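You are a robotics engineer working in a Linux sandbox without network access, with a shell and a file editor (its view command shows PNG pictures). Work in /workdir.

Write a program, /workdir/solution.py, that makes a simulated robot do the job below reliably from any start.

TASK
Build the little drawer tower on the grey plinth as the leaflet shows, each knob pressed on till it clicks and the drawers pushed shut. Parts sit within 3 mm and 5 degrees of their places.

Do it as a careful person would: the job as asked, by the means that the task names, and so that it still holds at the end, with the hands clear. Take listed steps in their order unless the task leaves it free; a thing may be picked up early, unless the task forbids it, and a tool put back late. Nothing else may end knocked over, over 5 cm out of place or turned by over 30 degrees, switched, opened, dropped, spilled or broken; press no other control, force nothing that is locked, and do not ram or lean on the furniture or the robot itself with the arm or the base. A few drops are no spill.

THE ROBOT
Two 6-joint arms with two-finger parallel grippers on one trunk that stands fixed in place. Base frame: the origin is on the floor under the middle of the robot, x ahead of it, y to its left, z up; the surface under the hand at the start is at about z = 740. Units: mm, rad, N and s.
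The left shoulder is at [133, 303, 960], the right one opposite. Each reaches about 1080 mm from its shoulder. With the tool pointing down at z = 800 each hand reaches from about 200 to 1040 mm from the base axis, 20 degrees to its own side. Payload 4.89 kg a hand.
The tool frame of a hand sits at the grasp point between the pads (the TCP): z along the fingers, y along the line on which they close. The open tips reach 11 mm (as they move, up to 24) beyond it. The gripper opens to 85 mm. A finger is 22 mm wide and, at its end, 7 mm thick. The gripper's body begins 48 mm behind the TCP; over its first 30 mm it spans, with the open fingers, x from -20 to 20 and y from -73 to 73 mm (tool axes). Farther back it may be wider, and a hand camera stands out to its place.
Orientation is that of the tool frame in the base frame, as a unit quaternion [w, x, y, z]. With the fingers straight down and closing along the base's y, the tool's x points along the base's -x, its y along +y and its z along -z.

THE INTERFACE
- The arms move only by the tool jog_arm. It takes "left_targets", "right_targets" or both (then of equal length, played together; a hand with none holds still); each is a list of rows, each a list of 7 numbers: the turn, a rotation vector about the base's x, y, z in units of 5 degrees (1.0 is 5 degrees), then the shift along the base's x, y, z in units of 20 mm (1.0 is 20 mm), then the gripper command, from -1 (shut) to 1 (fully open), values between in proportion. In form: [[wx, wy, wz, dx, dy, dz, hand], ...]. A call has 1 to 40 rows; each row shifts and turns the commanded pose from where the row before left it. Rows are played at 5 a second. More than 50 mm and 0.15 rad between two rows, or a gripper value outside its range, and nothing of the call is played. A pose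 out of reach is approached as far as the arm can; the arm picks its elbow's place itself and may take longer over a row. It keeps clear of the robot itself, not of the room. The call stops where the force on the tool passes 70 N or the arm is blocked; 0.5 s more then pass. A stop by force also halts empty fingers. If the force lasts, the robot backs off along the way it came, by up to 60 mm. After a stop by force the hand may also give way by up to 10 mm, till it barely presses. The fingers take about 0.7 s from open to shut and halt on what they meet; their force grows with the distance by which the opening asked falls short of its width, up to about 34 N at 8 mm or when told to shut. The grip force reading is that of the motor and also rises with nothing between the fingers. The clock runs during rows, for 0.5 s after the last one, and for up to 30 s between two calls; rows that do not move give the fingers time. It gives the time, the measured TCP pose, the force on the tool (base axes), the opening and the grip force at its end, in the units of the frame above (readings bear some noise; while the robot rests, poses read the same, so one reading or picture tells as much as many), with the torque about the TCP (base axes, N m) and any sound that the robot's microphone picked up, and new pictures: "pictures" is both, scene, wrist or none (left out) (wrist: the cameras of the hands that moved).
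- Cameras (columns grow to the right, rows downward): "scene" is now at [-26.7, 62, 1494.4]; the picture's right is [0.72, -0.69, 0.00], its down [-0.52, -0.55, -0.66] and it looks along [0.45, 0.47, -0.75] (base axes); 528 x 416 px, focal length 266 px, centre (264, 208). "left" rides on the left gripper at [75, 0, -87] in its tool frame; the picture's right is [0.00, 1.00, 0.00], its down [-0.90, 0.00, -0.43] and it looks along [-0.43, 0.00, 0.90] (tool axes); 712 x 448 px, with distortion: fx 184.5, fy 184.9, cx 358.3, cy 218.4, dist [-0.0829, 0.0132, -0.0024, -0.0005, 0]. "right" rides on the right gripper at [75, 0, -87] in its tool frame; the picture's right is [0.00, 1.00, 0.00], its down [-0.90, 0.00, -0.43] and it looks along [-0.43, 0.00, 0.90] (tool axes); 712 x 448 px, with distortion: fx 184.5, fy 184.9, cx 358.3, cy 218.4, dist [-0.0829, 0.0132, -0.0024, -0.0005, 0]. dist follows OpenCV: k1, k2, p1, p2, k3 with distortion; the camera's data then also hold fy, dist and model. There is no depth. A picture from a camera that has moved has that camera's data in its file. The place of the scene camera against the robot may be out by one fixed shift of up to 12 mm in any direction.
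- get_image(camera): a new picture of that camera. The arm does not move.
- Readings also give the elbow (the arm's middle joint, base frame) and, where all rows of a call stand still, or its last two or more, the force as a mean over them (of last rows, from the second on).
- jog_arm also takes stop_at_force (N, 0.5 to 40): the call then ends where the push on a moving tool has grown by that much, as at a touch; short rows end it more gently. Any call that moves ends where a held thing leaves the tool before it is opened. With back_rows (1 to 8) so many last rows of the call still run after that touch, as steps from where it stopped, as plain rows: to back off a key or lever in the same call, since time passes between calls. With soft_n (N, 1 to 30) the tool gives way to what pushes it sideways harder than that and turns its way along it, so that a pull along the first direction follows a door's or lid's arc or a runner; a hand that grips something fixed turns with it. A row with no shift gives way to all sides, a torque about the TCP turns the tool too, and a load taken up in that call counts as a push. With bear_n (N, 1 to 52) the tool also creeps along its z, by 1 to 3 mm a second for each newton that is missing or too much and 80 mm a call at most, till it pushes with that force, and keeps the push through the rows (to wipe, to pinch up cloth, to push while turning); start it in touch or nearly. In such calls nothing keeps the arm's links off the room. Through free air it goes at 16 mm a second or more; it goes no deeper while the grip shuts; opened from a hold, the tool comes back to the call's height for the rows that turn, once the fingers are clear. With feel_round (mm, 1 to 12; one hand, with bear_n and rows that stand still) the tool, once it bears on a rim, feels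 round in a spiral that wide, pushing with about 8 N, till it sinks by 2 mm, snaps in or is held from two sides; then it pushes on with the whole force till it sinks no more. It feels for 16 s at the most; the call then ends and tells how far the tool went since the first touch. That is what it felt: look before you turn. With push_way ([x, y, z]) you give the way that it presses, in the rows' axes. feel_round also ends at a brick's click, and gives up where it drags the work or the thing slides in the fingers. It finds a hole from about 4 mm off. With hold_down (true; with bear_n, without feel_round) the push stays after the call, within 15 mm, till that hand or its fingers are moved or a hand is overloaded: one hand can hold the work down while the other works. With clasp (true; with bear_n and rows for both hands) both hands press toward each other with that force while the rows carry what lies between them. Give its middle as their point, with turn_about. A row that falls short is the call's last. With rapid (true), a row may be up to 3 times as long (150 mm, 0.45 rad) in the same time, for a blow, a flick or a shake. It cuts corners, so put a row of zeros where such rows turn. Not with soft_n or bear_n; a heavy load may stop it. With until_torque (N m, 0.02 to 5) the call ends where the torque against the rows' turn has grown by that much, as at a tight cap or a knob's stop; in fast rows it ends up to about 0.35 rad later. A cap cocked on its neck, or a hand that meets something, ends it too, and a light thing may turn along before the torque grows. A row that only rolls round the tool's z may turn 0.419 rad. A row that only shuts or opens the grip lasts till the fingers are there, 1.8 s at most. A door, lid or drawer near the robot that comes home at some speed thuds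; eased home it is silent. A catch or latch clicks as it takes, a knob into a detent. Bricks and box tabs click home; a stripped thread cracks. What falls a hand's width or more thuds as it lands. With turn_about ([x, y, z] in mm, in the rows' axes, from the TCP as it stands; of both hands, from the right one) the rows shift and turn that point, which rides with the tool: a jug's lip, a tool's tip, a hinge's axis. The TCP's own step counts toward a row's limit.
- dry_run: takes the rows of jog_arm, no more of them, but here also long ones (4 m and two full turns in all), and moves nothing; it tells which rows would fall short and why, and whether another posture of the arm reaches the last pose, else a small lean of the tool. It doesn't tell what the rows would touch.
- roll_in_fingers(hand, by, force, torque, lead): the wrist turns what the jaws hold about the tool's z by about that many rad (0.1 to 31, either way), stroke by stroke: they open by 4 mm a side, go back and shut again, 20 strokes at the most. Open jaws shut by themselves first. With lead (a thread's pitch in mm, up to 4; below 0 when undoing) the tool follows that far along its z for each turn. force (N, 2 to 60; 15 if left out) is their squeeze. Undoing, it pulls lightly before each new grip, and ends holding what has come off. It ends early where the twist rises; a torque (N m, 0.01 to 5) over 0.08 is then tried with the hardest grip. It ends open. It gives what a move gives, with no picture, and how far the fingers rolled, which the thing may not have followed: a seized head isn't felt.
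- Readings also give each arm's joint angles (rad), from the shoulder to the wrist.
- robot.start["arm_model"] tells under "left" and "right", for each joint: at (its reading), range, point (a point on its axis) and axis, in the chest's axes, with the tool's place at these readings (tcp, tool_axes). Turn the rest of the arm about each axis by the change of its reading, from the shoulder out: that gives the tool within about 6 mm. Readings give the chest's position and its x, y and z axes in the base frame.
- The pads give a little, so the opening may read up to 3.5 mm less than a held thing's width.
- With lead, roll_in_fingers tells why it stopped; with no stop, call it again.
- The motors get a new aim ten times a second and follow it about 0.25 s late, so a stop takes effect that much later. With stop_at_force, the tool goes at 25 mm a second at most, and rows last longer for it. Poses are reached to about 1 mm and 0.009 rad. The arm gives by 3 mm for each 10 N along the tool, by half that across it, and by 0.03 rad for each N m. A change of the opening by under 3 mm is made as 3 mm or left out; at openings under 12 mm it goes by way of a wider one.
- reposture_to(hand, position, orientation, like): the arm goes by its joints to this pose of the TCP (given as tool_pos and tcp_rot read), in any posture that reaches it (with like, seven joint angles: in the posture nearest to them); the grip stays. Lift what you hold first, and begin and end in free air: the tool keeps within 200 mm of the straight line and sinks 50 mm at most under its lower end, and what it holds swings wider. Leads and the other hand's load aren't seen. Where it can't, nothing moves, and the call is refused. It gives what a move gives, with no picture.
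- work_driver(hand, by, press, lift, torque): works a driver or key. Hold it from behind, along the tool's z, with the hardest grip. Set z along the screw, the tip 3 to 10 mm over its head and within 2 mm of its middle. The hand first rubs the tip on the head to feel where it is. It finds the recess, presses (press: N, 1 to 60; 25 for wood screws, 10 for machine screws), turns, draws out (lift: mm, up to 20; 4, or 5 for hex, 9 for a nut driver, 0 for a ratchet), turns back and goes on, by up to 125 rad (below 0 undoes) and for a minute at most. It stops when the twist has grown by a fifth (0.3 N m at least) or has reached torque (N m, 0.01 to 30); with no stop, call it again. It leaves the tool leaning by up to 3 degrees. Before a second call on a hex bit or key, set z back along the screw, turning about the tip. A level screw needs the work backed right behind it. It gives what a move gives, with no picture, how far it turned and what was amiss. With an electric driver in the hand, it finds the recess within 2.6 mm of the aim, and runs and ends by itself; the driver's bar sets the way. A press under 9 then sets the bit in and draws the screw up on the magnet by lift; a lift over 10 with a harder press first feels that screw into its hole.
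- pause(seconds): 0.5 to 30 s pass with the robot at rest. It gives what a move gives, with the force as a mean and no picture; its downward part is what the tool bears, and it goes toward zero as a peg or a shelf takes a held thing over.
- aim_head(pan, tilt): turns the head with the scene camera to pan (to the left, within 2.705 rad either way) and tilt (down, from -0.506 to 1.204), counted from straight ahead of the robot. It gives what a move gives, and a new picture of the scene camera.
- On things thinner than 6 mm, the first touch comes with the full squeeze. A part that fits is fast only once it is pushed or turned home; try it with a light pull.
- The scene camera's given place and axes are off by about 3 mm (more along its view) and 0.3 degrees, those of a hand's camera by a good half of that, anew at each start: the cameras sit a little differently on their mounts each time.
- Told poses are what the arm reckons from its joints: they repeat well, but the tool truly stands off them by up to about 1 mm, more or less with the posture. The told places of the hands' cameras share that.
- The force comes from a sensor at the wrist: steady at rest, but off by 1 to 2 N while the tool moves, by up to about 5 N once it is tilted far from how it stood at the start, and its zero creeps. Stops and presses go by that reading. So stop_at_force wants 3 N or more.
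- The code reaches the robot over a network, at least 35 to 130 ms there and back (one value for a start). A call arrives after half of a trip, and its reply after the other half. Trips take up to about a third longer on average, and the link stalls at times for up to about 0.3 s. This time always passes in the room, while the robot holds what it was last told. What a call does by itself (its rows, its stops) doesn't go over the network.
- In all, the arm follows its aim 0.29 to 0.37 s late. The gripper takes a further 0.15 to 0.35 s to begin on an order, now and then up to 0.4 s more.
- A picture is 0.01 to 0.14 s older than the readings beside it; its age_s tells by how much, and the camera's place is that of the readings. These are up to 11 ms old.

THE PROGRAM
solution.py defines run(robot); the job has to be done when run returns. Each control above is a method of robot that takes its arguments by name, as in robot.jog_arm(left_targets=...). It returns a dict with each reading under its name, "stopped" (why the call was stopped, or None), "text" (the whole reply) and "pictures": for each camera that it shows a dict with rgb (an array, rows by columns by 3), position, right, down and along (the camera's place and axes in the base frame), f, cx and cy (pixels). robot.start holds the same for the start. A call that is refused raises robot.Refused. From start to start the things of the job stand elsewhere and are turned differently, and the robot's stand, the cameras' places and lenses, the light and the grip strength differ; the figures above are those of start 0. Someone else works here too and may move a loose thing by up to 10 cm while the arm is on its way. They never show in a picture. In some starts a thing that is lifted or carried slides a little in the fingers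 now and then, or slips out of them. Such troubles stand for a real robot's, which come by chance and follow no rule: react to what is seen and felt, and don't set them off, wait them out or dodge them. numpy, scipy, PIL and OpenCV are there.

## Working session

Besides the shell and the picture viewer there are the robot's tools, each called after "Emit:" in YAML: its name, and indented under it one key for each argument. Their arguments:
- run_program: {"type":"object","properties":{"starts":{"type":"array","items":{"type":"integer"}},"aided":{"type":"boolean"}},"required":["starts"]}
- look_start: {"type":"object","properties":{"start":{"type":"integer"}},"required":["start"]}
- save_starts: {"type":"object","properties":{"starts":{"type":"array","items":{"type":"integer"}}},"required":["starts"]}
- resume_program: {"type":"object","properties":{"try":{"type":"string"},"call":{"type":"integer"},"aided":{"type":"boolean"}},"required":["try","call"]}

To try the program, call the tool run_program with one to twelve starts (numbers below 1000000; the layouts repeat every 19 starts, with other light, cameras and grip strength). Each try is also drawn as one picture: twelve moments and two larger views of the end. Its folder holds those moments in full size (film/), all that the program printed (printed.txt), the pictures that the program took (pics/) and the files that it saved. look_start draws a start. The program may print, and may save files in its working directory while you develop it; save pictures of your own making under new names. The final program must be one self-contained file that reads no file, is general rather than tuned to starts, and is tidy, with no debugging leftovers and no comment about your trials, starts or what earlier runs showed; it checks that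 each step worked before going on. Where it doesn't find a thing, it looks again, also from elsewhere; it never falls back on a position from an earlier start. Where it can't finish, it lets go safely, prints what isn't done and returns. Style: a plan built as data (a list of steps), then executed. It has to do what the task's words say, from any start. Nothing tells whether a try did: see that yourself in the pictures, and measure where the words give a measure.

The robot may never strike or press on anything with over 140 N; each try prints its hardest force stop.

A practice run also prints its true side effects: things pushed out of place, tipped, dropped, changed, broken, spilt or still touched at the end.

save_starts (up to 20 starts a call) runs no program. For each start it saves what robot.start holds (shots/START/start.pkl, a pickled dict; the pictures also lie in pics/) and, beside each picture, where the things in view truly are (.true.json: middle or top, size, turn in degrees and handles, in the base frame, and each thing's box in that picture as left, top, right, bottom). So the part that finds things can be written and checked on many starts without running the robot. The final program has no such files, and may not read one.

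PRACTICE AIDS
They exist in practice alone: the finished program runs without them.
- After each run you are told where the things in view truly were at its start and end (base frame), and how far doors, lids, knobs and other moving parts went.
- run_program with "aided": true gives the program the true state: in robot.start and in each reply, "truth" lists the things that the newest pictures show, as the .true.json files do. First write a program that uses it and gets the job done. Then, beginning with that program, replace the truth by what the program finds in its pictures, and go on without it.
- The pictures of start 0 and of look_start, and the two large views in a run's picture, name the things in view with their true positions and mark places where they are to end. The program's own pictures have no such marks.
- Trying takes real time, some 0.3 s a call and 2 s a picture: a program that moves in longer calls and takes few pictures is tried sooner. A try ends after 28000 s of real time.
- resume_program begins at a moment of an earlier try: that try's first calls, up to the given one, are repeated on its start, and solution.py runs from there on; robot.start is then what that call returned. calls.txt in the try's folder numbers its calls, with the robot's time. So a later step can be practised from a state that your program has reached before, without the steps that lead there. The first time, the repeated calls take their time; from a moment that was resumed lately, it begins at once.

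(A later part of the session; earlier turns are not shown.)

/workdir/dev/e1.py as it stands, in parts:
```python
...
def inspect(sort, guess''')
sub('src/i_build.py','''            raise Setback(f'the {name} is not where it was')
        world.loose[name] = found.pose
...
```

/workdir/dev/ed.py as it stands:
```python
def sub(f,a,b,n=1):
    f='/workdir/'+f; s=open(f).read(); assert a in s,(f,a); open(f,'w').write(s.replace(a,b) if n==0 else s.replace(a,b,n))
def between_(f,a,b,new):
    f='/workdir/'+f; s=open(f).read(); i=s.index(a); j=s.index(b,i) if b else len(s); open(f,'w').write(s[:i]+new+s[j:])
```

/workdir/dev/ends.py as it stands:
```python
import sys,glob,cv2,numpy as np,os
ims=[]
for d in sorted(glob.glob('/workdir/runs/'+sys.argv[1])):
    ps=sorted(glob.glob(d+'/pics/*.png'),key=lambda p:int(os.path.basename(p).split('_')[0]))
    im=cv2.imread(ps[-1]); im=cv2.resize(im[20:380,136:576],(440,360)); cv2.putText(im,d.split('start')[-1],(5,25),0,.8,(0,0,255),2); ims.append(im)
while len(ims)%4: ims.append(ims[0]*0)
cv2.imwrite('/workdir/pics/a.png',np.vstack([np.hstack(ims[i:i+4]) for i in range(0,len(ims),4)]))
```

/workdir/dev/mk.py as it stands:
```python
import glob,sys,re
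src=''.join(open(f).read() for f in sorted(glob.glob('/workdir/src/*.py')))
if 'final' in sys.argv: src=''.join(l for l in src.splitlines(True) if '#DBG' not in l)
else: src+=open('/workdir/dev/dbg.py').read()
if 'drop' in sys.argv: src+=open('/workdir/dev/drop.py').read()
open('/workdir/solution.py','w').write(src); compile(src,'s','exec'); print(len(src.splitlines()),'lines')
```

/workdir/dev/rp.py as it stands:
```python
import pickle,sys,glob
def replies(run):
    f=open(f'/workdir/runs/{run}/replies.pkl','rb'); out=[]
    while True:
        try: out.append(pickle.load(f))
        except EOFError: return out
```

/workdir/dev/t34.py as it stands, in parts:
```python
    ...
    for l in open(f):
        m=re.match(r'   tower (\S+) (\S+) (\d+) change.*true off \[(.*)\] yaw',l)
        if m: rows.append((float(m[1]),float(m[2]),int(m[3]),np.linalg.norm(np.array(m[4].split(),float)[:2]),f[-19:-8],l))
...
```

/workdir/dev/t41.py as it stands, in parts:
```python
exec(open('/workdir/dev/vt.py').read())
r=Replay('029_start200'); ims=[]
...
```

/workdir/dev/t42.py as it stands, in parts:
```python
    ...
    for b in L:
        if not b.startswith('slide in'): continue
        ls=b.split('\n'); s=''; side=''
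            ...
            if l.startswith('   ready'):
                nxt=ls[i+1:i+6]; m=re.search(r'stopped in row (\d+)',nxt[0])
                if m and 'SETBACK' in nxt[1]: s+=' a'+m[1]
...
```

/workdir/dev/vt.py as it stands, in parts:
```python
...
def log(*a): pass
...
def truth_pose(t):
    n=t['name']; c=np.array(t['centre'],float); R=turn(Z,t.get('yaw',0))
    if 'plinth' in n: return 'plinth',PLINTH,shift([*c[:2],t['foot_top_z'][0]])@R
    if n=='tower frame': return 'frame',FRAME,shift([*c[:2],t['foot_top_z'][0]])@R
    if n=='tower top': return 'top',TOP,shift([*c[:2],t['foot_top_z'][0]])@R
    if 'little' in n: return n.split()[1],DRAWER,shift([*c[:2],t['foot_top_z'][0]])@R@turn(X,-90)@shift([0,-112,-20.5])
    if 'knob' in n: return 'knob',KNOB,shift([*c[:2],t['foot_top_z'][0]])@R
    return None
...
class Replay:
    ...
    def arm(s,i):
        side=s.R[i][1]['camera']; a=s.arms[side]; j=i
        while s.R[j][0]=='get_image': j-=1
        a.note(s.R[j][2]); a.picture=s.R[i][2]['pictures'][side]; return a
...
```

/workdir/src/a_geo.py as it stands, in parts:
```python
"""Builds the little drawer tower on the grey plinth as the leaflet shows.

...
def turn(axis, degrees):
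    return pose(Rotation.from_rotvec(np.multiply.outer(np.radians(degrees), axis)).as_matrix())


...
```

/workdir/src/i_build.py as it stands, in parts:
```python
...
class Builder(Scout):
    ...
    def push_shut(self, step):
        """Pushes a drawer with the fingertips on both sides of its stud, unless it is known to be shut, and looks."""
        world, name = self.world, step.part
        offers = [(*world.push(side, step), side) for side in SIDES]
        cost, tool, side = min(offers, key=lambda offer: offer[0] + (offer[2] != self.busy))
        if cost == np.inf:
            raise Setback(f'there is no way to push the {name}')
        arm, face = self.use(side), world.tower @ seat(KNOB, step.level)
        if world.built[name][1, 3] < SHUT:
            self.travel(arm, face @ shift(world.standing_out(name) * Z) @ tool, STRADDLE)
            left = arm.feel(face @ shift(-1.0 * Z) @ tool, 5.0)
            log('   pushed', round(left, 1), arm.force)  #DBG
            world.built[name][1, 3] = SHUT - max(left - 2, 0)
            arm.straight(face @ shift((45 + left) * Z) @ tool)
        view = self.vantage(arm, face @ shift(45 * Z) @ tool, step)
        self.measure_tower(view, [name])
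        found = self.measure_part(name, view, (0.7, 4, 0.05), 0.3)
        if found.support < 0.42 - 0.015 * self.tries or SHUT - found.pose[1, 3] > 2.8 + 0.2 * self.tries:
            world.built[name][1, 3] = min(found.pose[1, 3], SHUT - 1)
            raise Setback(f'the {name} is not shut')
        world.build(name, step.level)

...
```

```bash
cd /workdir; cat > dev/t43.py <<'E'
exec(open('/workdir/dev/vt.py').read())
import re
first_=True
for f in sorted(glob.glob('/workdir/runs/02[678]_*/log.txt')):
    run=f.split('/')[-2]; R=None
    for b in open(f).read().split('STEP '):
        if not b.startswith('slide in'): continue
        ls=b.split('\n'); name=' '.join(ls[0].split()[2:4]); level=int(ls[0].split()[4]); van=None
        for i,l in enumerate(ls):
            if l.startswith('  take'): side=l.split()[3]; grip=l.split('grip')[1].split('#')[0].strip()
            if l.startswith('   vantage'): van=int(l.split('#')[1])
            if l.startswith('   tower'): tw=l
            if l.startswith('   in hand'): ih=l
            if l.startswith('   ready'):
                R=R or replies(run)
                ps=[k for k in range(van,min(van+14,len(R))) if R[k][0]=='get_image' and k>van]
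                t=R[ps[1]][2]['truth']
                d=[x for x in t if name in x['name']]; fr=[x for x in t if x['name'] in('tower frame','tower top','grey plinth')]
                if first_: print(d[0]); first_=False
                if not d or not fr: continue
                d=d[0]; c=np.mean([x['centre'][:2] for x in fr],0); yaw=[x['yaw'] for x in fr if x['name']=='tower frame'] or [d['yaw']]
                yaw=np.mean(yaw); loc=turn(Z,-yaw)[:3,:3]@np.r_[d['centre'][:2]-c,0]
                m=re.search(r'stopped in row (\d+)',ls[i+1]); res='MISS'+m[1] if m else 'ok   '
                floor=752.2+46*level
                print(run[-7:],name[:4],side[0],res,'x %.1f'%loc[0],'dyaw %.1f'%(d['yaw']-yaw),'z %.1f %.1f'%(d['foot_top_z'][0]-floor,d['foot_top_z'][1]-floor-40.8),'grip',grip.split('|')[0],'| tw',tw.split('true off')[-1].strip(' ]'),'| off',ih.split('off')[1].split(' w')[0])
E
OMP_NUM_THREADS=1 python dev/t43.py | cut -c1-150
```

```text
{'name': 'little teal drawer', 'centre': [620.0, 267.0, 821.0], 'size': [96.0, 41.0, 119.0], 'yaw': 140.0, 'tilt': 90, 'foot_top_z': [800.0, 842.0]}
start39 teal l ok    x 1.7 dyaw 1.0 z 1.8 3.0 grip (46.9 20.9 47.7 | tw [-0.  -0.1 -0. ] yaw 0.4 | off  (0.0 -0.1 0.4|0.0 -0.1 0.0)
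start39 pink l ok    x 0.5 dyaw 0.0 z 2.8 3.0 grip (46.9 20.9 47.7 | tw [-0.1  0.7  0.2] yaw 0.2 | off  (-0.0 -0.1 0.2|0.0 -0.0 -0.0)
start39 purp l ok    x 1.4 dyaw 0.0 z 1.8 3.0 grip (46.9 25.9 42.3 | tw [-0.2  1.4  0.2] yaw 0.2 | off  (0.1 0.2 0.2|0.2 -0.0 0.0)
start40 teal r ok    x 1.4 dyaw 0.0 z 0.8 2.0 grip (46.9 25.9 42.3 | tw [ 0.  -1.  -0.7] yaw 0.1 | off  (0.0 0.2 -0.5|0.2 -0.0 0.0)
start40 pink r ok    x 0.4 dyaw 0.0 z 1.8 2.0 grip (46.9 25.9 42.3 | tw [-0.2  0.2 -0.7] yaw 0.0 | off  (-0.0 -0.3 0.7|0.2 0.0 0.0)
start40 purp l ok    x 0.6 dyaw 0.0 z 0.8 2.0 grip (46.9 20.9 47.7 | tw [ 1.4 -0.1  0.8] yaw 0.1 | off  (0.1 -0.6 0.6|-0.1 -0.1 0.0)
start41 teal l ok    x 0.5 dyaw 0.0 z 0.8 3.0 grip (46.9 25.9 42.3 | tw [-0.8 -0.  -1. ] yaw -0.0 | off  (-0.0 1.2 -0.8|0.0 0.0 -0.0)
start41 pink r ok    x -0.4 dyaw 0.0 z 0.8 1.0 grip (46.9 20.9 47.7 | tw [ 0.7 -0.4 -1.1] yaw -0.3 | off  (-0.1 0.1 0.9|0.1 0.1 -0.0)
start41 purp r MISS6 x -0.5 dyaw 0.0 z -0.2 1.0 grip (46.9 20.9 47.7 | tw [ 1.2 -0.7 -1.7] yaw -0.4 | off  (0.0 0.2 0.6|0.1 0.0 -0.0)
start41 purp r ok    x 0.2 dyaw -1.0 z 2.8 4.0 grip (46.9 20.9 47.7 | tw [ 1.  -1.1 -1.2] yaw -0.3 | off  (0.0 0.2 0.6|0.0 0.0 0.0)
start44 teal r ok    x 0.1 dyaw 0.0 z -11.2 2.0 grip (46.9 23.1 48.7 | tw [ 1.7 -0.2 -0.3] yaw 0.0 | off  (0.0 -0.0 -0.0|0.0 -0.0 0.0)
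start44 pink r MISS6 x -0.1 dyaw 0.0 z 3.8 4.0 grip (-46.9 23.1 48.7 | tw [0.8 0.6 0.5] yaw -0.0 | off  (-0.2 0.5 -0.5|0.0 0.1 -0.0)
start44 pink r MISS5 x -1.3 dyaw 0.0 z 3.8 5.0 grip (-46.9 23.1 48.7 | tw [1.3 0.3 0.3] yaw -0.3 | off  (-0.1 0.4 -0.4|0.0 0.1 -0.0)
start44 pink r ok    x -1.6 dyaw 0.0 z 0.8 2.0 grip (-46.9 23.1 48.7 | tw [-0.2  1.   0.4] yaw 0.1 | off  (-0.1 0.4 -0.4|-0.0 0.1 0.0)
start44 purp l ok    x 2.7 dyaw 0.0 z 0.8 2.0 grip (46.9 20.9 47.7 | tw [ 0.7 -0.6 -0.5] yaw 0.5 | off  (0.1 0.1 -0.0|0.0 -0.1 0.0)
start49 teal l ok    x -0.2 dyaw 0.0 z 1.8 3.0 grip (-46.9 20.9 47.7 | tw [-0.7 -1.6 -1. ] yaw 0.8 | off  (0.0 0.0 0.0|0.0 0.0 0.0)
start49 pink r ok    x 1.8 dyaw 0.0 z 0.8 3.0 grip (46.9 25.9 42.3 | tw [ 0.5 -1.6 -1.2] yaw 0.5 | off  (0.0 -0.0 0.0|0.2 -0.0 -0.0)
start49 purp r ok    x 0.9 dyaw 0.0 z 1.8 3.0 grip (46.9 25.9 42.3 | tw [-0.9  0.2 -1.1] yaw 0.0 | off  (0.0 0.3 0.1|0.0 -0.0 -0.0)
start53 teal r ok    x -1.0 dyaw 0.0 z 1.8 2.0 grip (46.9 25.9 42.3 | tw [ 0.1  0.3 -0.7] yaw 0.8 | off  (-0.0 0.1 0.6|0.2 -0.0 0.0)
start53 pink r ok    x -0.7 dyaw -0.3 z 1.8 3.0 grip (-46.9 25.9 42.3 | tw [ 0.  -0.9 -0.3] yaw 0.1 | off  (0.0 -0.1 0.0|0.4 -0.1 0.0)
start53 purp r ok    x 1.2 dyaw 0.0 z 0.8 2.0 grip (46.9 25.9 42.3 | tw [-0.3  0.9 -0.7] yaw 0.2 | off  (-0.0 -0.0 0.4|0.1 0.0 0.0)
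start54 teal l ok    x 2.2 dyaw 1.0 z 0.8 2.0 grip (46.9 20.9 47.7 | tw [ 0.7  0.6 -0.4] yaw -179.3 | off  (0.0 -1.1 0.6|0.0 0.0 0.0)
start54 pink l ok    x 2.0 dyaw 1.0 z 1.8 3.0 grip (46.9 25.9 42.3 | tw [ 0.3  0.7 -0.6] yaw -179.3 | off  (0.1 0.3 0.2|0.0 -0.1 0.0)
start54 purp l ok    x 2.6 dyaw 1.0 z 0.8 2.0 grip (46.9 25.9 42.3 | tw [-0.2 -0.4 -1.2] yaw -179.0 | off  (0.0 0.0 0.5|0.1 -0.0 0.1)
start65 teal l MISS5 x -2.1 dyaw 0.0 z 0.8 2.0 grip (-46.9 20.9 47.7 | tw [ 2.  -0.5 -0.6] yaw 179.6 | off  (0.1 0.1 0.4|0.1 -0.0 0.1)
start65 teal l ok    x -1.2 dyaw 0.0 z 1.8 4.0 grip (-46.9 20.9 47.7 | tw [ 1.8 -0.2 -0.6] yaw 179.9 | off  (0.1 0.3 0.5|0.0 -0.1 0.1)
start65 pink r ok    x 1.0 dyaw 0.0 z 2.8 3.0 grip (-46.9 23.1 48.7 | tw [ 0.9 -1.7 -0.2] yaw -179.8 | off  (-0.0 0.1 0.1|-0.0 0.0 0.0)
start65 purp r ok    x 0.3 dyaw 0.0 z 2.8 3.0 grip (46.9 25.9 42.3 | tw [ 0.9 -0.6 -0.4] yaw 180.0 | off  (0.1 -0.2 -0.2|0.2 0.0 0.1)
start57 teal l ok    x -0.0 dyaw 0.0 z 0.8 2.0 grip (46.9 25.9 42.3 | tw [-0.3  0.3 -0.5] yaw -0.1 | off  (0.1 -0.0 0.6|0.2 0.0 0.0)
start57 pink l MISS4 x 1.0 dyaw 1.0 z 0.8 1.0 grip (46.9 25.9 42.3 | tw [-0.8  1.5  0.1] yaw 0.5 | off  (0.1 0.3 -0.3|-0.2 -0.1 -0.0)
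start57 pink l ok    x 1.0 dyaw 1.0 z 1.8 3.0 grip (46.9 25.9 42.3 | tw [-0.8  0.7 -0.3] yaw 0.4 | off  (0.1 0.4 -0.5|-0.2 -0.0 -0.0)
start57 purp l MISS5 x 2.0 dyaw 0.0 z -1.2 -0.0 grip (46.9 25.9 42.3 | tw [ 1.2  1.5 -2.3] yaw 0.2 | off  (0.0 -0.2 1.0|0.0 0.0 0.0)
start57 purp l ok    x 1.0 dyaw 1.0 z 2.8 4.0 grip (46.9 25.9 42.3 | tw [ 0.4  0.9 -1.5] yaw 0.5 | off  (0.0 -0.1 1.0|0.0 0.0 0.0)
start61 teal l ok    x -1.2 dyaw 0.0 z 0.8 2.0 grip (-46.9 20.9 47.7 | tw [ 0.9 -0.3  0.3] yaw 179.9 | off  (-0.0 0.4 -0.2|0.1 0.0 0.0)
start61 teal l ok    x -1.5 dyaw 0.0 z 1.8 3.0 grip (-46.9 20.9 47.7 | tw [ 1.3 -0.5 -0. ] yaw 179.6 | off  (-0.0 0.3 -0.2|-0.1 0.0 -0.0)
start61 pink l ok    x -1.2 dyaw 0.0 z 2.8 41.0 grip (46.9 20.9 47.7 | tw [ 1.5 -0.7  0.4] yaw 179.6 | off  (-0.0 0.0 0.0|-0.0 -0.0 0.0)
start61 pink l ok    x 2.7 dyaw -1.0 z 5.8 34.0 grip (46.9 20.9 47.7 | tw [ 1.  -1.4  0.8] yaw -179.6 | off  (0.0 -0.0 -0.0|-0.0 0.0 -0.0)
start61 pink l MISS8 x 1.3 dyaw 0.0 z -0.2 23.0 grip (46.9 20.9 47.7 | tw [ 2.9 -2.4 -1. ] yaw -179.4 | off  (-0.0 -0.0 0.0|0.0 0.0 -0.0)
start61 pink l ok    x 1.6 dyaw -1.0 z 2.8 3.0 grip (46.9 20.9 47.7 | tw [ 1.4 -1.4  0.3] yaw -179.7 | off  (0.1 0.2 -0.0|0.1 -0.1 -0.0)
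start61 purp l ok    x -0.6 dyaw 0.0 z 1.8 3.0 grip (46.9 20.9 47.7 | tw [ 0.3 -1.8 -0.2] yaw 179.5 | off  (0.1 -0.3 0.4|-0.1 -0.1 0.0)
start66 teal l ok    x 1.1 dyaw 1.0 z -0.2 2.0 grip (-46.9 20.9 47.7 | tw [-1.2 -0.1 -0.3] yaw 0.4 | off  (-0.1 0.0 0.4|0.0 -0.0 -0.0)
start66 pink l ok    x 1.9 dyaw 1.0 z 1.8 3.0 grip (46.9 25.9 42.3 | tw [-0.7 -0.6 -0.6] yaw 0.7 | off  (0.0 -0.1 0.6|0.1 -0.0 0.0)
start66 purp l ok    x 2.3 dyaw 1.0 z 1.8 2.0 grip (46.9 25.9 42.3 | tw [-0.9 -0.9 -0.5] yaw 0.7 | off  (0.1 0.7 -0.9|0.1 -0.1 0.0)
start67 teal r ok    x 2.3 dyaw 1.0 z 1.8 3.0 grip (46.9 23.1 48.7 | tw [ 1.  -0.1  0.1] yaw 0.7 | off  (-0.0 0.3 -0.0|0.0 0.0 -0.0)
start67 pink r ok    x -1.5 dyaw 0.0 z 2.8 3.0 grip (-46.9 23.1 48.7 | tw [ 0.6  0.8 -0.2] yaw -0.2 | off  (0.0 -0.3 0.8|0.1 -0.0 -0.0)
start67 purp r MISS6 x -0.7 dyaw 0.0 z 2.8 4.0 grip (46.9 23.1 48.7 | tw [ 0.2  0.7 -0.2] yaw -0.3 | off  (-0.0 0.1 0.6|0.0 0.0 -0.0)
start67 purp r MISS7 x -0.2 dyaw -1.0 z 3.8 5.0 grip (46.9 23.1 48.7 | tw [-0.   0.6 -0. ] yaw -0.3 | off  (-0.0 0.0 0.6|-0.0 0.0 -0.0)
start67 purp r ok    x 1.3 dyaw 0.0 z 0.8 2.0 grip (46.9 23.1 48.7 | tw [-0.3  0.5  0.3] yaw 0.1 | off  (-0.0 0.1 0.6|-0.1 0.0 -0.0)
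start69 teal r MISS5 x 0.7 dyaw 1.0 z -7.2 2.0 grip (46.9 20.9 47.7 | tw [ 0.7  0.5 -0.5] yaw -0.7 | off  (0.0 -0.0 0.0|-0.0 -0.0 -0.0)
start69 teal r ok    x -0.4 dyaw -1.0 z 1.8 3.0 grip (46.9 20.9 47.7 | tw [ 1.5  0.4 -0.8] yaw -0.4 | off  (-0.0 -0.0 0.0|-0.1 0.0 0.0)
start69 pink r ok    x 0.0 dyaw 0.0 z 1.8 2.0 grip (46.9 20.9 47.7 | tw [-0.1  0.4 -0.7] yaw 0.2 | off  (0.0 0.4 -0.2|0.0 0.0 -0.0)
start69 purp r ok    x 1.9 dyaw 0.0 z -0.2 1.0 grip (46.9 20.9 47.7 | tw [-0.2 -0.2 -0.5] yaw 0.3 | off  (-0.0 -0.6 0.3|0.0 0.0 -0.0)
start70 pink r ok    x 2.3 dyaw 0.0 z 1.8 2.0 grip (46.9 23.1 48.7 | tw [ 0.2 -0.9 -0.6] yaw -179.5 | off  (0.0 -0.6 0.5|0.0 -0.0 0.0)
start70 purp r ok    x 1.9 dyaw 0.0 z 1.8 3.0 grip (46.9 25.9 42.3 | tw [-0.6 -0.2 -0.4] yaw -179.6 | off  (0.1 0.0 0.2|0.2 -0.0 0.0)
start70 teal l ok    x -0.9 dyaw 0.0 z 0.8 2.0 grip (-46.9 25.9 42.3 | tw [ 1.3 -0.8 -1.5] yaw 179.9 | off  (-0.0 -0.1 0.1|-0.0 -0.0 0.0)
start74 teal r MISS6 x 1.7 dyaw 0.0 z -0.2 1.0 grip (46.9 23.1 48.7 | tw [ 0.6  0.1 -0.2] yaw 0.2 | off  (0.0 -0.3 0.8|-0.1 0.0 0.0)
start74 teal r ok    x 1.7 dyaw 0.0 z 1.8 3.0 grip (46.9 23.1 48.7 | tw [ 0.4  0.4 -0.1] yaw 0.3 | off  (0.1 -0.4 0.7|-0.1 -0.0 0.0)
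start74 pink r ok    x -0.3 dyaw 0.0 z 0.8 2.0 grip (46.9 23.1 48.7 | tw [-0.4  1.5 -0.3] yaw -0.1 | off  (0.1 0.1 -0.0|0.1 -0.0 0.0)
start74 purp r MISS6 x 1.9 dyaw 0.0 z 0.8 3.0 grip (46.9 23.1 48.7 | tw [0.4 0.8 0.1] yaw 0.9 | off  (-0.0 -0.0 -0.2|-0.1 0.0 -0.1)
start74 purp r MISS5 x 1.3 dyaw 0.0 z 3.8 6.0 grip (46.9 23.1 48.7 | tw [0.3 0.3 0.2] yaw 0.7 | off  (-0.0 -0.1 -0.2|-0.1 0.0 -0.1)
start74 purp r ok    x 0.0 dyaw -1.0 z 0.8 3.0 grip (46.9 23.1 48.7 | tw [0.4 0.5 0.6] yaw -0.2 | off  (-0.0 0.0 -0.1|-0.1 0.0 -0.1)
start75 teal l ok    x -0.8 dyaw 0.0 z 0.8 2.0 grip (-46.9 20.9 47.7 | tw [-0.8 -1.  -1.3] yaw 0.7 | off  (-0.1 0.3 0.1|-0.1 0.0 -0.0)
start75 pink r ok    x 0.7 dyaw 0.0 z 0.8 2.0 grip (46.9 25.9 42.3 | tw [ 1.1 -1.2 -0.9] yaw 0.2 | off  (0.1 -0.2 -0.4|0.2 -0.0 0.1)
start75 purp r MISS6 x 1.4 dyaw 0.0 z 1.8 2.0 grip (46.9 25.9 42.3 | tw [ 0.5 -0.6 -0.9] yaw 0.2 | off  (0.1 -0.5 0.3|0.4 0.0 0.1)
start75 purp r MISS6 x 1.1 dyaw 0.0 z 4.8 6.0 grip (46.9 25.9 42.3 | tw [ 1.  -0.5  1.1] yaw 0.2 | off  (0.0 -0.5 0.4|0.3 0.0 0.1)
start75 purp r ok    x 2.4 dyaw 0.0 z -0.2 2.0 grip (46.9 25.9 42.3 | tw [ 1.2 -0.8 -0.5] yaw 0.5 | off  (0.1 -0.4 0.3|0.4 0.0 0.1)
start41 teal r MISS4 x -0.8 dyaw 0.0 z 1.8 3.0 grip (46.9 20.9 47.7 | tw [ 0.2  1.7 -1.4] yaw -0.3 | off  (0.1 0.1 0.3|0.0 -0.1 0.0)
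start41 teal r ok    x -0.9 dyaw 0.0 z 1.8 3.0 grip (46.9 20.9 47.7 | tw [ 0.7  1.2 -1.5] yaw -0.4 | off  (0.1 0.1 0.3|0.0 -0.1 -0.0)
start41 pink l ok    x -0.7 dyaw 0.0 z 0.8 2.0 grip (-46.9 25.9 42.3 | tw [ 0.2  1.7 -0.4] yaw -0.0 | off  (-0.0 -0.2 -0.1|-0.1 0.1 -0.0)
start42 teal l ok    x -0.2 dyaw -0.3 z 2.8 3.0 grip (-46.9 20.9 47.7 | tw [-0.   0.1  0. ] yaw 179.2 | off  (-0.0 -0.2 0.7|-0.3 0.1 -0.0)
start42 pink l ok    x -0.5 dyaw -0.7 z -2.2 2.0 grip (46.9 20.9 47.7 | tw [-0.2 -0.9 -0.6] yaw 179.3 | off  (-0.0 -0.0 0.0|-0.0 0.0 0.0)
start42 purp l MISS5 x -0.3 dyaw 0.0 z 1.8 3.0 grip (-46.9 20.9 47.7 | tw [ 0.3 -0.2 -0.6] yaw -179.9 | off  (-0.1 -0.6 -0.3|-0.2 0.1 -0.0)
start42 purp l MISS6 x -0.1 dyaw 1.0 z 3.8 4.0 grip (-46.9 20.9 47.7 | tw [ 0.8 -0.  -1.1] yaw -179.6 | off  (-0.0 0.1 -0.0|0.0 0.0 -0.0)
start42 purp l ok    x -0.1 dyaw 0.0 z 0.8 2.0 grip (-46.9 20.9 47.7 | tw [ 0.2 -0.1 -1. ] yaw -179.9 | off  (0.0 -0.1 0.0|0.1 0.0 0.0)
start45 teal r MISS6 x -0.7 dyaw 0.0 z 1.8 3.0 grip (46.9 20.9 47.7 | tw [ 0.6  0.3 -1.6] yaw -179.3 | off  (0.1 -0.1 0.2|-0.0 -0.1 -0.0)
start45 teal r MISS7 x -2.4 dyaw -1.0 z 1.8 4.0 grip (46.9 20.9 47.7 | tw [ 0.3  0.4 -1.5] yaw 179.2 | off  (0.1 -0.1 0.1|-0.0 -0.1 0.0)
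start45 teal r ok    x -1.0 dyaw -1.0 z -0.2 2.0 grip (46.9 20.9 47.7 | tw [ 0.3  0.2 -1.1] yaw 179.5 | off  (0.1 -0.1 0.2|-0.0 -0.1 -0.0)
start45 pink r MISS5 x -1.1 dyaw 0.0 z 1.8 4.0 grip (46.9 25.9 42.3 | tw [-2.1  1.5 -1.2] yaw -179.8 | off  (0.0 0.4 -0.5|0.1 -0.1 -0.0)
start45 pink r MISS5 x -0.3 dyaw 0.0 z 1.8 3.0 grip (46.9 25.9 42.3 | tw [ 0.2  0.7 -1.6] yaw -180.0 | off  (-0.0 -0.3 -0.3|-0.1 0.0 -0.0)
start45 pink r MISS4 x -1.1 dyaw 0.0 z -1.2 1.0 grip (46.9 25.9 42.3 | tw [-1.4  1.7 -1. ] yaw -179.9 | off  (0.0 -0.3 -0.3|-0.1 0.0 -0.0)
start45 pink r ok    x -3.6 dyaw -2.0 z 0.8 2.0 grip (46.9 25.9 42.3 | tw [-1.5  1.6 -1.1] yaw 178.6 | off  (0.0 -0.3 -0.4|-0.2 0.0 -0.0)
start45 purp r ok    x -1.8 dyaw 0.0 z 0.8 3.0 grip (46.9 20.9 47.7 | tw [-0.5  0.  -1.6] yaw 179.8 | off  (0.0 -0.1 0.7|-0.0 -0.0 0.0)
start50 teal r MISS5 x 0.6 dyaw 0.0 z -0.2 1.0 grip (46.9 25.9 42.3 | tw [ 0.9 -0.7 -0.9] yaw -0.4 | off  (-0.0 -0.1 0.0|-0.0 0.0 -0.0)
start50 teal r ok    x 1.0 dyaw 0.0 z 1.8 3.0 grip (46.9 25.9 42.3 | tw [ 1.9 -0.6 -0.9] yaw -0.1 | off  (-0.0 -0.0 0.0|-0.0 0.0 -0.0)
start50 pink r MISS4 x -2.7 dyaw 179.0 z 1.8 3.0 grip (-46.9 25.9 42.3 | tw [ 0.4  0.1 -0.8] yaw -0.9 | off  (-0.1 -0.6 1.4|-0.0 -0.0 -0.0)
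start50 pink r MISS4 x -2.7 dyaw 179.0 z 1.8 4.0 grip (-46.9 25.9 42.3 | tw [ 0.4  0.3 -1. ] yaw -1.0 | off  (-0.0 -0.5 1.5|-0.1 0.0 0.0)
start50 pink r MISS4 x -1.2 dyaw 180.0 z -0.2 2.0 grip (-46.9 25.9 42.3 | tw [ 0.4 -0.1 -1.1] yaw -0.3 | off  (0.0 -0.5 1.4|-0.1 -0.0 0.0)
start50 pink l ok    x -0.2 dyaw 180.0 z 0.8 3.0 grip (46.9 25.9 42.3 | tw [ 0.5  0.9 -0.2] yaw 0.0 | off  (0.0 -0.0 0.3|-0.2 -0.0 -0.0)
start50 purp l ok    x -0.0 dyaw -0.3 z 0.8 3.0 grip (-46.9 25.9 42.3 | tw [-0.1 -0.3 -0.3] yaw -0.6 | off  (-0.1 -0.1 -0.0|-0.1 0.0 -0.0)
start54 teal l ok    x 3.0 dyaw -1.7 z 0.8 3.0 grip (46.9 20.9 47.7 | tw [ 0.3  0.5 -0. ] yaw -179.0 | off  (0.0 -0.4 0.0|0.3 0.0 0.0)
start54 pink r ok    x 0.6 dyaw 0.0 z 0.8 2.0 grip (-46.9 23.1 48.7 | tw [ 0.2  0.1 -1.5] yaw -178.9 | off  (-0.1 -1.1 1.2|-0.1 -0.0 -0.1)
start54 purp l ok    x 2.3 dyaw 0.0 z 1.8 3.0 grip (46.9 25.9 42.3 | tw [ 1.1 -0.2 -1.8] yaw -179.4 | off  (-0.0 -0.1 0.6|0.0 -0.0 0.0)
```

```bash
cd /workdir/dev; python - <<'E'
from ed import *
sub('src/i_build.py',"> 2.8 + 0.2 * self.tries:","> 2.8 + 0.8 * min(self.tries, 2):")
E
cd ..; python dev/mk.py; cat > dev/sb.sh <<'E'
#!/bin/bash
for d in /workdir/runs/$1_*; do echo "== ${d##*start} $(head -3 $d/printed.txt | tr '\n' ' ') clicks $(grep -c -E '(pressed|felt round).*True' $d/log.txt) slid $(grep -c SLID $d/log.txt)"; grep -E "SETBACK|thud" $d/log.txt | sed 's/SETBACK [0-9]* //' | uniq -c | cut -c5-110; done
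E
chmod +x dev/sb.sh
```

```text
2127 lines
```

Emit:
run_program:
  starts: [208,209,210,211,212,213,214,215]

```text
start 208: the program ran to its end; ended at 1019 s after 404 calls; force stops 0; side effects: none; picture: runs/030_start208/film.png
truly, at the start (base frame, mm): grey plinth middle [845.0, 77.0, 748.0], turned -136.0 degrees; tower frame middle [891.0, 309.0, 770.0], turned -137.0 degrees; little pink drawer middle [654.0, -32.0, 803.0], turned -134.0 degrees; tower frame middle [1003.0, 413.0, 770.0], turned -137.0 degrees; little teal drawer middle [763.0, -197.0, 799.0], turned -148.0 degrees; tower frame middle [995.0, 198.0, 770.0], turned -137.0 degrees; little purple drawer middle [592.0, 27.0, 803.0], turned -134.0 degrees; tower top middle [1106.0, 301.0, 757.0], turned -137.0 degrees; drawer knob middle [530.0, -59.0, 752.0], turned 46.0 degrees; drawer knob middle [674.0, -135.0, 752.0], turned -147.0 degrees; drawer knob middle [646.0, -162.0, 752.0], turned -143.0 degrees; frame tray middle [999.0, 305.0, 745.0], turned -137.0 degrees; drawer tray middle [626.0, -61.0, 745.0], turned -134.0 degrees
truly, at the end (base frame, mm): grey plinth middle [850.0, 75.0, 748.0], turned -137.0 degrees; tower frame middle [850.0, 75.0, 776.0], turned -137.0 degrees; little pink drawer middle [848.0, 77.0, 773.0], turned -137.0 degrees; tower frame middle [851.0, 74.0, 822.0], turned -136.0 degrees; little teal drawer middle [848.0, 77.0, 819.0], turned -137.0 degrees; tower frame middle [851.0, 74.0, 868.0], turned -136.0 degrees; little purple drawer middle [848.0, 77.0, 865.0], turned -136.0 degrees; tower top middle [851.0, 74.0, 901.0], turned -136.0 degrees; drawer knob middle [805.0, 123.0, 819.0], turned -137.0 degrees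; drawer knob middle [805.0, 122.0, 865.0], turned 44.0 degrees; drawer knob middle [805.0, 123.0, 773.0], turned 44.0 degrees

start 209: the program ran to its end; ended at 643 s after 293 calls; force stops 0; side effects: none; picture: runs/030_start209/film.png
truly, at the start (base frame, mm): grey plinth middle [540.0, 586.0, 748.0], turned 32.0 degrees; tower frame middle [357.0, 790.0, 770.0], turned -95.0 degrees; little pink drawer middle [467.0, 392.0, 803.0], turned -98.0 degrees; tower frame middle [371.0, 941.0, 770.0], turned -95.0 degrees; little teal drawer middle [551.0, 381.0, 803.0], turned -98.0 degrees; tower frame middle [509.0, 776.0, 770.0], turned -95.0 degrees; little purple drawer middle [383.0, 404.0, 803.0], turned -98.0 degrees; tower top middle [523.0, 927.0, 757.0], turned -95.0 degrees; drawer knob middle [383.0, 298.0, 752.0], turned 82.0 degrees; drawer knob middle [479.0, 253.0, 752.0], turned -51.0 degrees; drawer knob middle [463.0, 311.0, 752.0], turned 75.0 degrees; frame tray middle [440.0, 858.0, 745.0], turned -95.0 degrees; drawer tray middle [461.0, 353.0, 745.0], turned -98.0 degrees
truly, at the end (base frame, mm): grey plinth middle [542.0, 558.0, 748.0], turned 7.0 degrees; tower frame middle [542.0, 559.0, 822.0], turned 7.0 degrees; little pink drawer middle [543.0, 554.0, 773.0], turned 6.0 degrees; tower frame middle [542.0, 559.0, 868.0], turned 7.0 degrees; little teal drawer middle [543.0, 555.0, 819.0], turned 7.0 degrees; tower frame middle [542.0, 558.0, 776.0], turned 7.0 degrees; little purple drawer middle [542.0, 555.0, 865.0], turned 7.0 degrees; tower top middle [542.0, 558.0, 901.0], turned -173.0 degrees

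start 210: the program ran to its end; ended at 661 s after 313 calls; force stops 0; side effects: none; picture: runs/030_start210/film.png
truly, at the start (base frame, mm): grey plinth middle [533.0, 166.0, 748.0], turned 139.0 degrees; tower frame middle [434.0, 372.0, 770.0], turned -91.0 degrees; little pink drawer middle [440.0, -15.0, 803.0], turned -90.0 degrees; tower frame middle [436.0, 524.0, 770.0], turned -91.0 degrees; little teal drawer middle [525.0, -15.0, 803.0], turned -90.0 degrees; tower frame middle [586.0, 370.0, 770.0], turned -91.0 degrees; little purple drawer middle [355.0, -15.0, 803.0], turned -90.0 degrees; tower top middle [588.0, 522.0, 757.0], turned -91.0 degrees; drawer knob middle [370.0, -120.0, 752.0], turned 90.0 degrees; drawer knob middle [533.0, -102.0, 752.0], turned -23.0 degrees; drawer knob middle [495.0, -174.0, 750.0], turned -33.0 degrees; frame tray middle [511.0, 447.0, 745.0], turned -91.0 degrees; drawer tray middle [440.0, -55.0, 745.0], turned -90.0 degrees; leaflet middle [886.0, 99.0, 873.0], turned -101.0 degrees
truly, at the end (base frame, mm): grey plinth middle [530.0, 158.0, 748.0], turned 140.0 degrees; tower frame middle [529.0, 158.0, 822.0], turned 140.0 degrees; little pink drawer middle [532.0, 161.0, 773.0], turned 140.0 degrees; tower frame middle [529.0, 157.0, 868.0], turned 140.0 degrees; little teal drawer middle [531.0, 161.0, 819.0], turned 140.0 degrees; tower frame middle [530.0, 158.0, 776.0], turned 140.0 degrees; little purple drawer middle [531.0, 161.0, 865.0], turned 140.0 degrees; tower top middle [529.0, 158.0, 901.0], turned 140.0 degrees; drawer knob middle [573.0, 209.0, 773.0], turned -40.0 degrees; drawer knob middle [572.0, 209.0, 819.0], turned 140.0 degrees; drawer knob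 middle [572.0, 209.0, 865.0], turned 140.0 degrees

start 211: the program ran to its end; ended at 674 s after 304 calls; force stops 0; side effects: none; picture: runs/030_start211/film.png
truly, at the start (base frame, mm): grey plinth middle [779.0, 71.0, 748.0], turned -135.0 degrees; tower frame middle [862.0, 306.0, 770.0], turned -140.0 degrees; little pink drawer middle [604.0, 23.0, 803.0], turned -134.0 degrees; tower frame middle [978.0, 405.0, 770.0], turned -140.0 degrees; little teal drawer middle [716.0, -172.0, 799.0], turned -103.0 degrees; tower frame middle [961.0, 190.0, 770.0], turned -140.0 degrees; little purple drawer middle [543.0, 82.0, 803.0], turned -134.0 degrees; tower top middle [1077.0, 289.0, 757.0], turned -140.0 degrees; drawer knob middle [481.0, -5.0, 752.0], turned 46.0 degrees; drawer knob middle [580.0, -141.0, 752.0], turned 73.0 degrees; drawer knob middle [607.0, -71.0, 752.0], turned 124.0 degrees; drawer tray middle [577.0, -6.0, 745.0], turned -134.0 degrees; leaflet middle [1014.0, -170.0, 873.0], turned -124.0 degrees
truly, at the end (base frame, mm): grey plinth middle [784.0, 67.0, 748.0], turned -147.0 degrees; tower frame middle [785.0, 67.0, 822.0], turned -147.0 degrees; little pink drawer middle [783.0, 70.0, 773.0], turned -148.0 degrees; tower frame middle [785.0, 66.0, 868.0], turned -147.0 degrees; little teal drawer middle [782.0, 69.0, 819.0], turned -147.0 degrees; tower frame middle [785.0, 67.0, 776.0], turned -147.0 degrees; little purple drawer middle [783.0, 69.0, 865.0], turned -147.0 degrees; tower top middle [785.0, 67.0, 901.0], turned -147.0 degrees; drawer knob middle [749.0, 122.0, 865.0], turned 33.0 degrees; drawer knob middle [749.0, 122.0, 819.0], turned 33.0 degrees; drawer knob middle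 [749.0, 123.0, 773.0], turned -148.0 degrees

start 212: the program ran to its end; ended at 732 s after 321 calls; force stops 0; side effects: none; picture: runs/030_start212/film.png
truly, at the start (base frame, mm): grey plinth middle [857.0, 15.0, 748.0], turned -23.0 degrees; tower frame middle [886.0, 300.0, 770.0], turned -135.0 degrees; little pink drawer middle [653.0, -35.0, 803.0], turned -132.0 degrees; tower frame middle [994.0, 408.0, 770.0], turned -135.0 degrees; little teal drawer middle [696.0, -106.0, 803.0], turned 51.0 degrees; tower frame middle [994.0, 193.0, 770.0], turned -135.0 degrees; little purple drawer middle [590.0, 22.0, 803.0], turned -132.0 degrees; tower top middle [1101.0, 300.0, 757.0], turned -135.0 degrees; drawer knob middle [530.0, -65.0, 752.0], turned 48.0 degrees; drawer knob middle [554.0, -101.0, 752.0], turned -68.0 degrees; drawer knob middle [622.0, -183.0, 752.0], turned 29.0 degrees; drawer tray middle [626.0, -64.0, 745.0], turned -132.0 degrees
truly, at the end (base frame, mm): grey plinth middle [865.0, 18.0, 748.0], turned -46.0 degrees; tower frame middle [865.0, 18.0, 776.0], turned -46.0 degrees; little pink drawer middle [862.0, 16.0, 773.0], turned -46.0 degrees; tower frame middle [865.0, 18.0, 822.0], turned -46.0 degrees; little teal drawer middle [863.0, 16.0, 819.0], turned -46.0 degrees; tower frame middle [866.0, 19.0, 868.0], turned -46.0 degrees; little purple drawer middle [863.0, 16.0, 865.0], turned -46.0 degrees; tower top middle [865.0, 18.0, 901.0], turned 134.0 degrees

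start 213: the program ran to its end; ended at 701 s after 312 calls; force stops 0; side effects: none; picture: runs/030_start213/film.png
truly, at the start (base frame, mm): grey plinth middle [479.0, 545.0, 748.0], turned 61.0 degrees; tower frame middle [443.0, 743.0, 770.0], turned -90.0 degrees; little pink drawer middle [490.0, 342.0, 803.0], turned -78.0 degrees; tower frame middle [443.0, 895.0, 770.0], turned -90.0 degrees; little teal drawer middle [573.0, 361.0, 803.0], turned -78.0 degrees; tower frame middle [595.0, 743.0, 770.0], turned -90.0 degrees; little purple drawer middle [407.0, 324.0, 803.0], turned -78.0 degrees; tower top middle [595.0, 895.0, 757.0], turned -90.0 degrees; drawer knob middle [444.0, 225.0, 752.0], turned 102.0 degrees; drawer knob middle [507.0, 263.0, 752.0], turned -62.0 degrees; drawer knob middle [539.0, 217.0, 752.0], turned 82.0 degrees; frame tray middle [519.0, 819.0, 745.0], turned -90.0 degrees; drawer tray middle [499.0, 303.0, 745.0], turned -78.0 degrees
truly, at the end (base frame, mm): grey plinth middle [482.0, 501.0, 748.0], turned 38.0 degrees; tower frame middle [483.0, 500.0, 822.0], turned -142.0 degrees; little pink drawer middle [480.0, 503.0, 773.0], turned -142.0 degrees; tower frame middle [483.0, 500.0, 868.0], turned -142.0 degrees; little teal drawer middle [480.0, 504.0, 819.0], turned -142.0 degrees; tower frame middle [482.0, 501.0, 776.0], turned -142.0 degrees; little purple drawer middle [481.0, 503.0, 865.0], turned -142.0 degrees; tower top middle [482.0, 500.0, 901.0], turned 38.0 degrees; drawer knob middle [441.0, 553.0, 773.0], turned 38.0 degrees; drawer knob middle [442.0, 553.0, 819.0], turned -142.0 degrees; drawer knob middle [442.0, 553.0, 865.0], turned 38.0 degrees

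start 214: the program ran to its end; ended at 1016 s after 428 calls; force stops 0; side effects: none; picture: runs/030_start214/film.png
truly, at the start (base frame, mm): grey plinth middle [443.0, 584.0, 748.0], turned 124.0 degrees; tower frame middle [369.0, 779.0, 770.0], turned -92.0 degrees; little pink drawer middle [447.0, 385.0, 803.0], turned -88.0 degrees; tower frame middle [373.0, 930.0, 770.0], turned -92.0 degrees; little teal drawer middle [532.0, 387.0, 803.0], turned -88.0 degrees; tower frame middle [521.0, 774.0, 770.0], turned -92.0 degrees; little purple drawer middle [362.0, 383.0, 803.0], turned -88.0 degrees; tower top middle [525.0, 926.0, 757.0], turned -92.0 degrees; drawer knob middle [380.0, 278.0, 752.0], turned 92.0 degrees; drawer knob middle [473.0, 292.0, 752.0], turned -63.0 degrees; drawer knob middle [539.0, 249.0, 753.0], turned 156.0 degrees; frame tray middle [447.0, 852.0, 745.0], turned -92.0 degrees; drawer tray middle [448.0, 345.0, 745.0], turned -88.0 degrees
truly, at the end (base frame, mm): grey plinth middle [567.0, 561.0, 748.0], turned 170.0 degrees; tower frame middle [567.0, 562.0, 822.0], turned -10.0 degrees; little pink drawer middle [568.0, 558.0, 773.0], turned -10.0 degrees; tower frame middle [567.0, 562.0, 868.0], turned -10.0 degrees; little teal drawer middle [567.0, 559.0, 819.0], turned -10.0 degrees; tower frame middle [567.0, 562.0, 776.0], turned -10.0 degrees; little purple drawer middle [567.0, 558.0, 865.0], turned -10.0 degrees; tower top middle [567.0, 561.0, 901.0], turned 170.0 degrees; drawer knob middle [556.0, 495.0, 865.0], turned -10.0 degrees

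start 215: the program ran to its end; ended at 624 s after 291 calls; force stops 0; side effects: none; picture: runs/030_start215/film.png
truly, at the start (base frame, mm): grey plinth middle [789.0, 158.0, 748.0], turned -84.0 degrees; tower frame middle [911.0, 333.0, 770.0], turned -135.0 degrees; little pink drawer middle [654.0, 32.0, 803.0], turned -135.0 degrees; tower frame middle [1019.0, 440.0, 770.0], turned -135.0 degrees; little teal drawer middle [714.0, -28.0, 803.0], turned -135.0 degrees; tower frame middle [1018.0, 225.0, 770.0], turned -135.0 degrees; little purple drawer middle [594.0, 92.0, 803.0], turned -135.0 degrees; tower top middle [1126.0, 333.0, 757.0], turned -135.0 degrees; drawer knob middle [530.0, 7.0, 752.0], turned 45.0 degrees; drawer knob middle [518.0, -78.0, 748.0], turned 49.0 degrees; drawer knob middle [566.0, -51.0, 752.0], turned -119.0 degrees; drawer tray middle [626.0, 3.0, 745.0], turned -135.0 degrees; leaflet middle [968.0, -172.0, 873.0], turned -120.0 degrees
truly, at the end (base frame, mm): grey plinth middle [797.0, 196.0, 748.0], turned -108.0 degrees; tower frame middle [798.0, 196.0, 776.0], turned -108.0 degrees; little pink drawer middle [794.0, 197.0, 773.0], turned -107.0 degrees; tower frame middle [798.0, 196.0, 868.0], turned -108.0 degrees; little teal drawer middle [795.0, 197.0, 819.0], turned -107.0 degrees; tower frame middle [798.0, 196.0, 822.0], turned -108.0 degrees; little purple drawer middle [795.0, 197.0, 865.0], turned -107.0 degrees; tower top middle [798.0, 196.0, 901.0], turned -108.0 degrees; drawer knob middle [734.0, 216.0, 773.0], turned -107.0 degrees; drawer knob middle [734.0, 216.0, 865.0], turned -107.0 degrees
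```

```bash
cd /workdir; dev/sb.sh 030; sed -i 's/im\[20:380,136:576\],(440,360)/im[0:300,156:556],(360,270)/' dev/ends.py; python dev/ends.py '030_*'
```

```text
== 208  clicks 3 slid 2
  1 the top is not where it was
  3 the tower is not where it was
  3 there is no free way for the right hand
  3 the tower is not where it was
  1 the pink drawer is not shut
== 209  clicks 3 slid 5
  1 the teal drawer did not go into its place
  1 the purple drawer is not shut
  2 the teal drawer is not shut
== 210  clicks 3 slid 9
  1 the top did not go into its place
  1 the teal drawer did not go into its place
  2 the pink drawer did not go into its place
  1 the teal drawer is not shut
== 211  clicks 3 slid 6
  1 the teal drawer did not go into its place
  1 the purple drawer is not shut
== 212  clicks 3 slid 5
  1 the teal drawer is not shut
  1 the fingers did not get hold of the knob 2
  1 the tower is not where it was
== 213  clicks 3 slid 9
  1 the frame 2 is not where it was
  3 the purple drawer did not go into its place
== 214  clicks 2 slid 17
  6 the teal drawer did not go into its place
  1 the teal drawer does not lie right in the fingers
  1 there is no free way for the left hand
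== 215  clicks 3 slid 5
  2 the pink drawer did not go into its place
```

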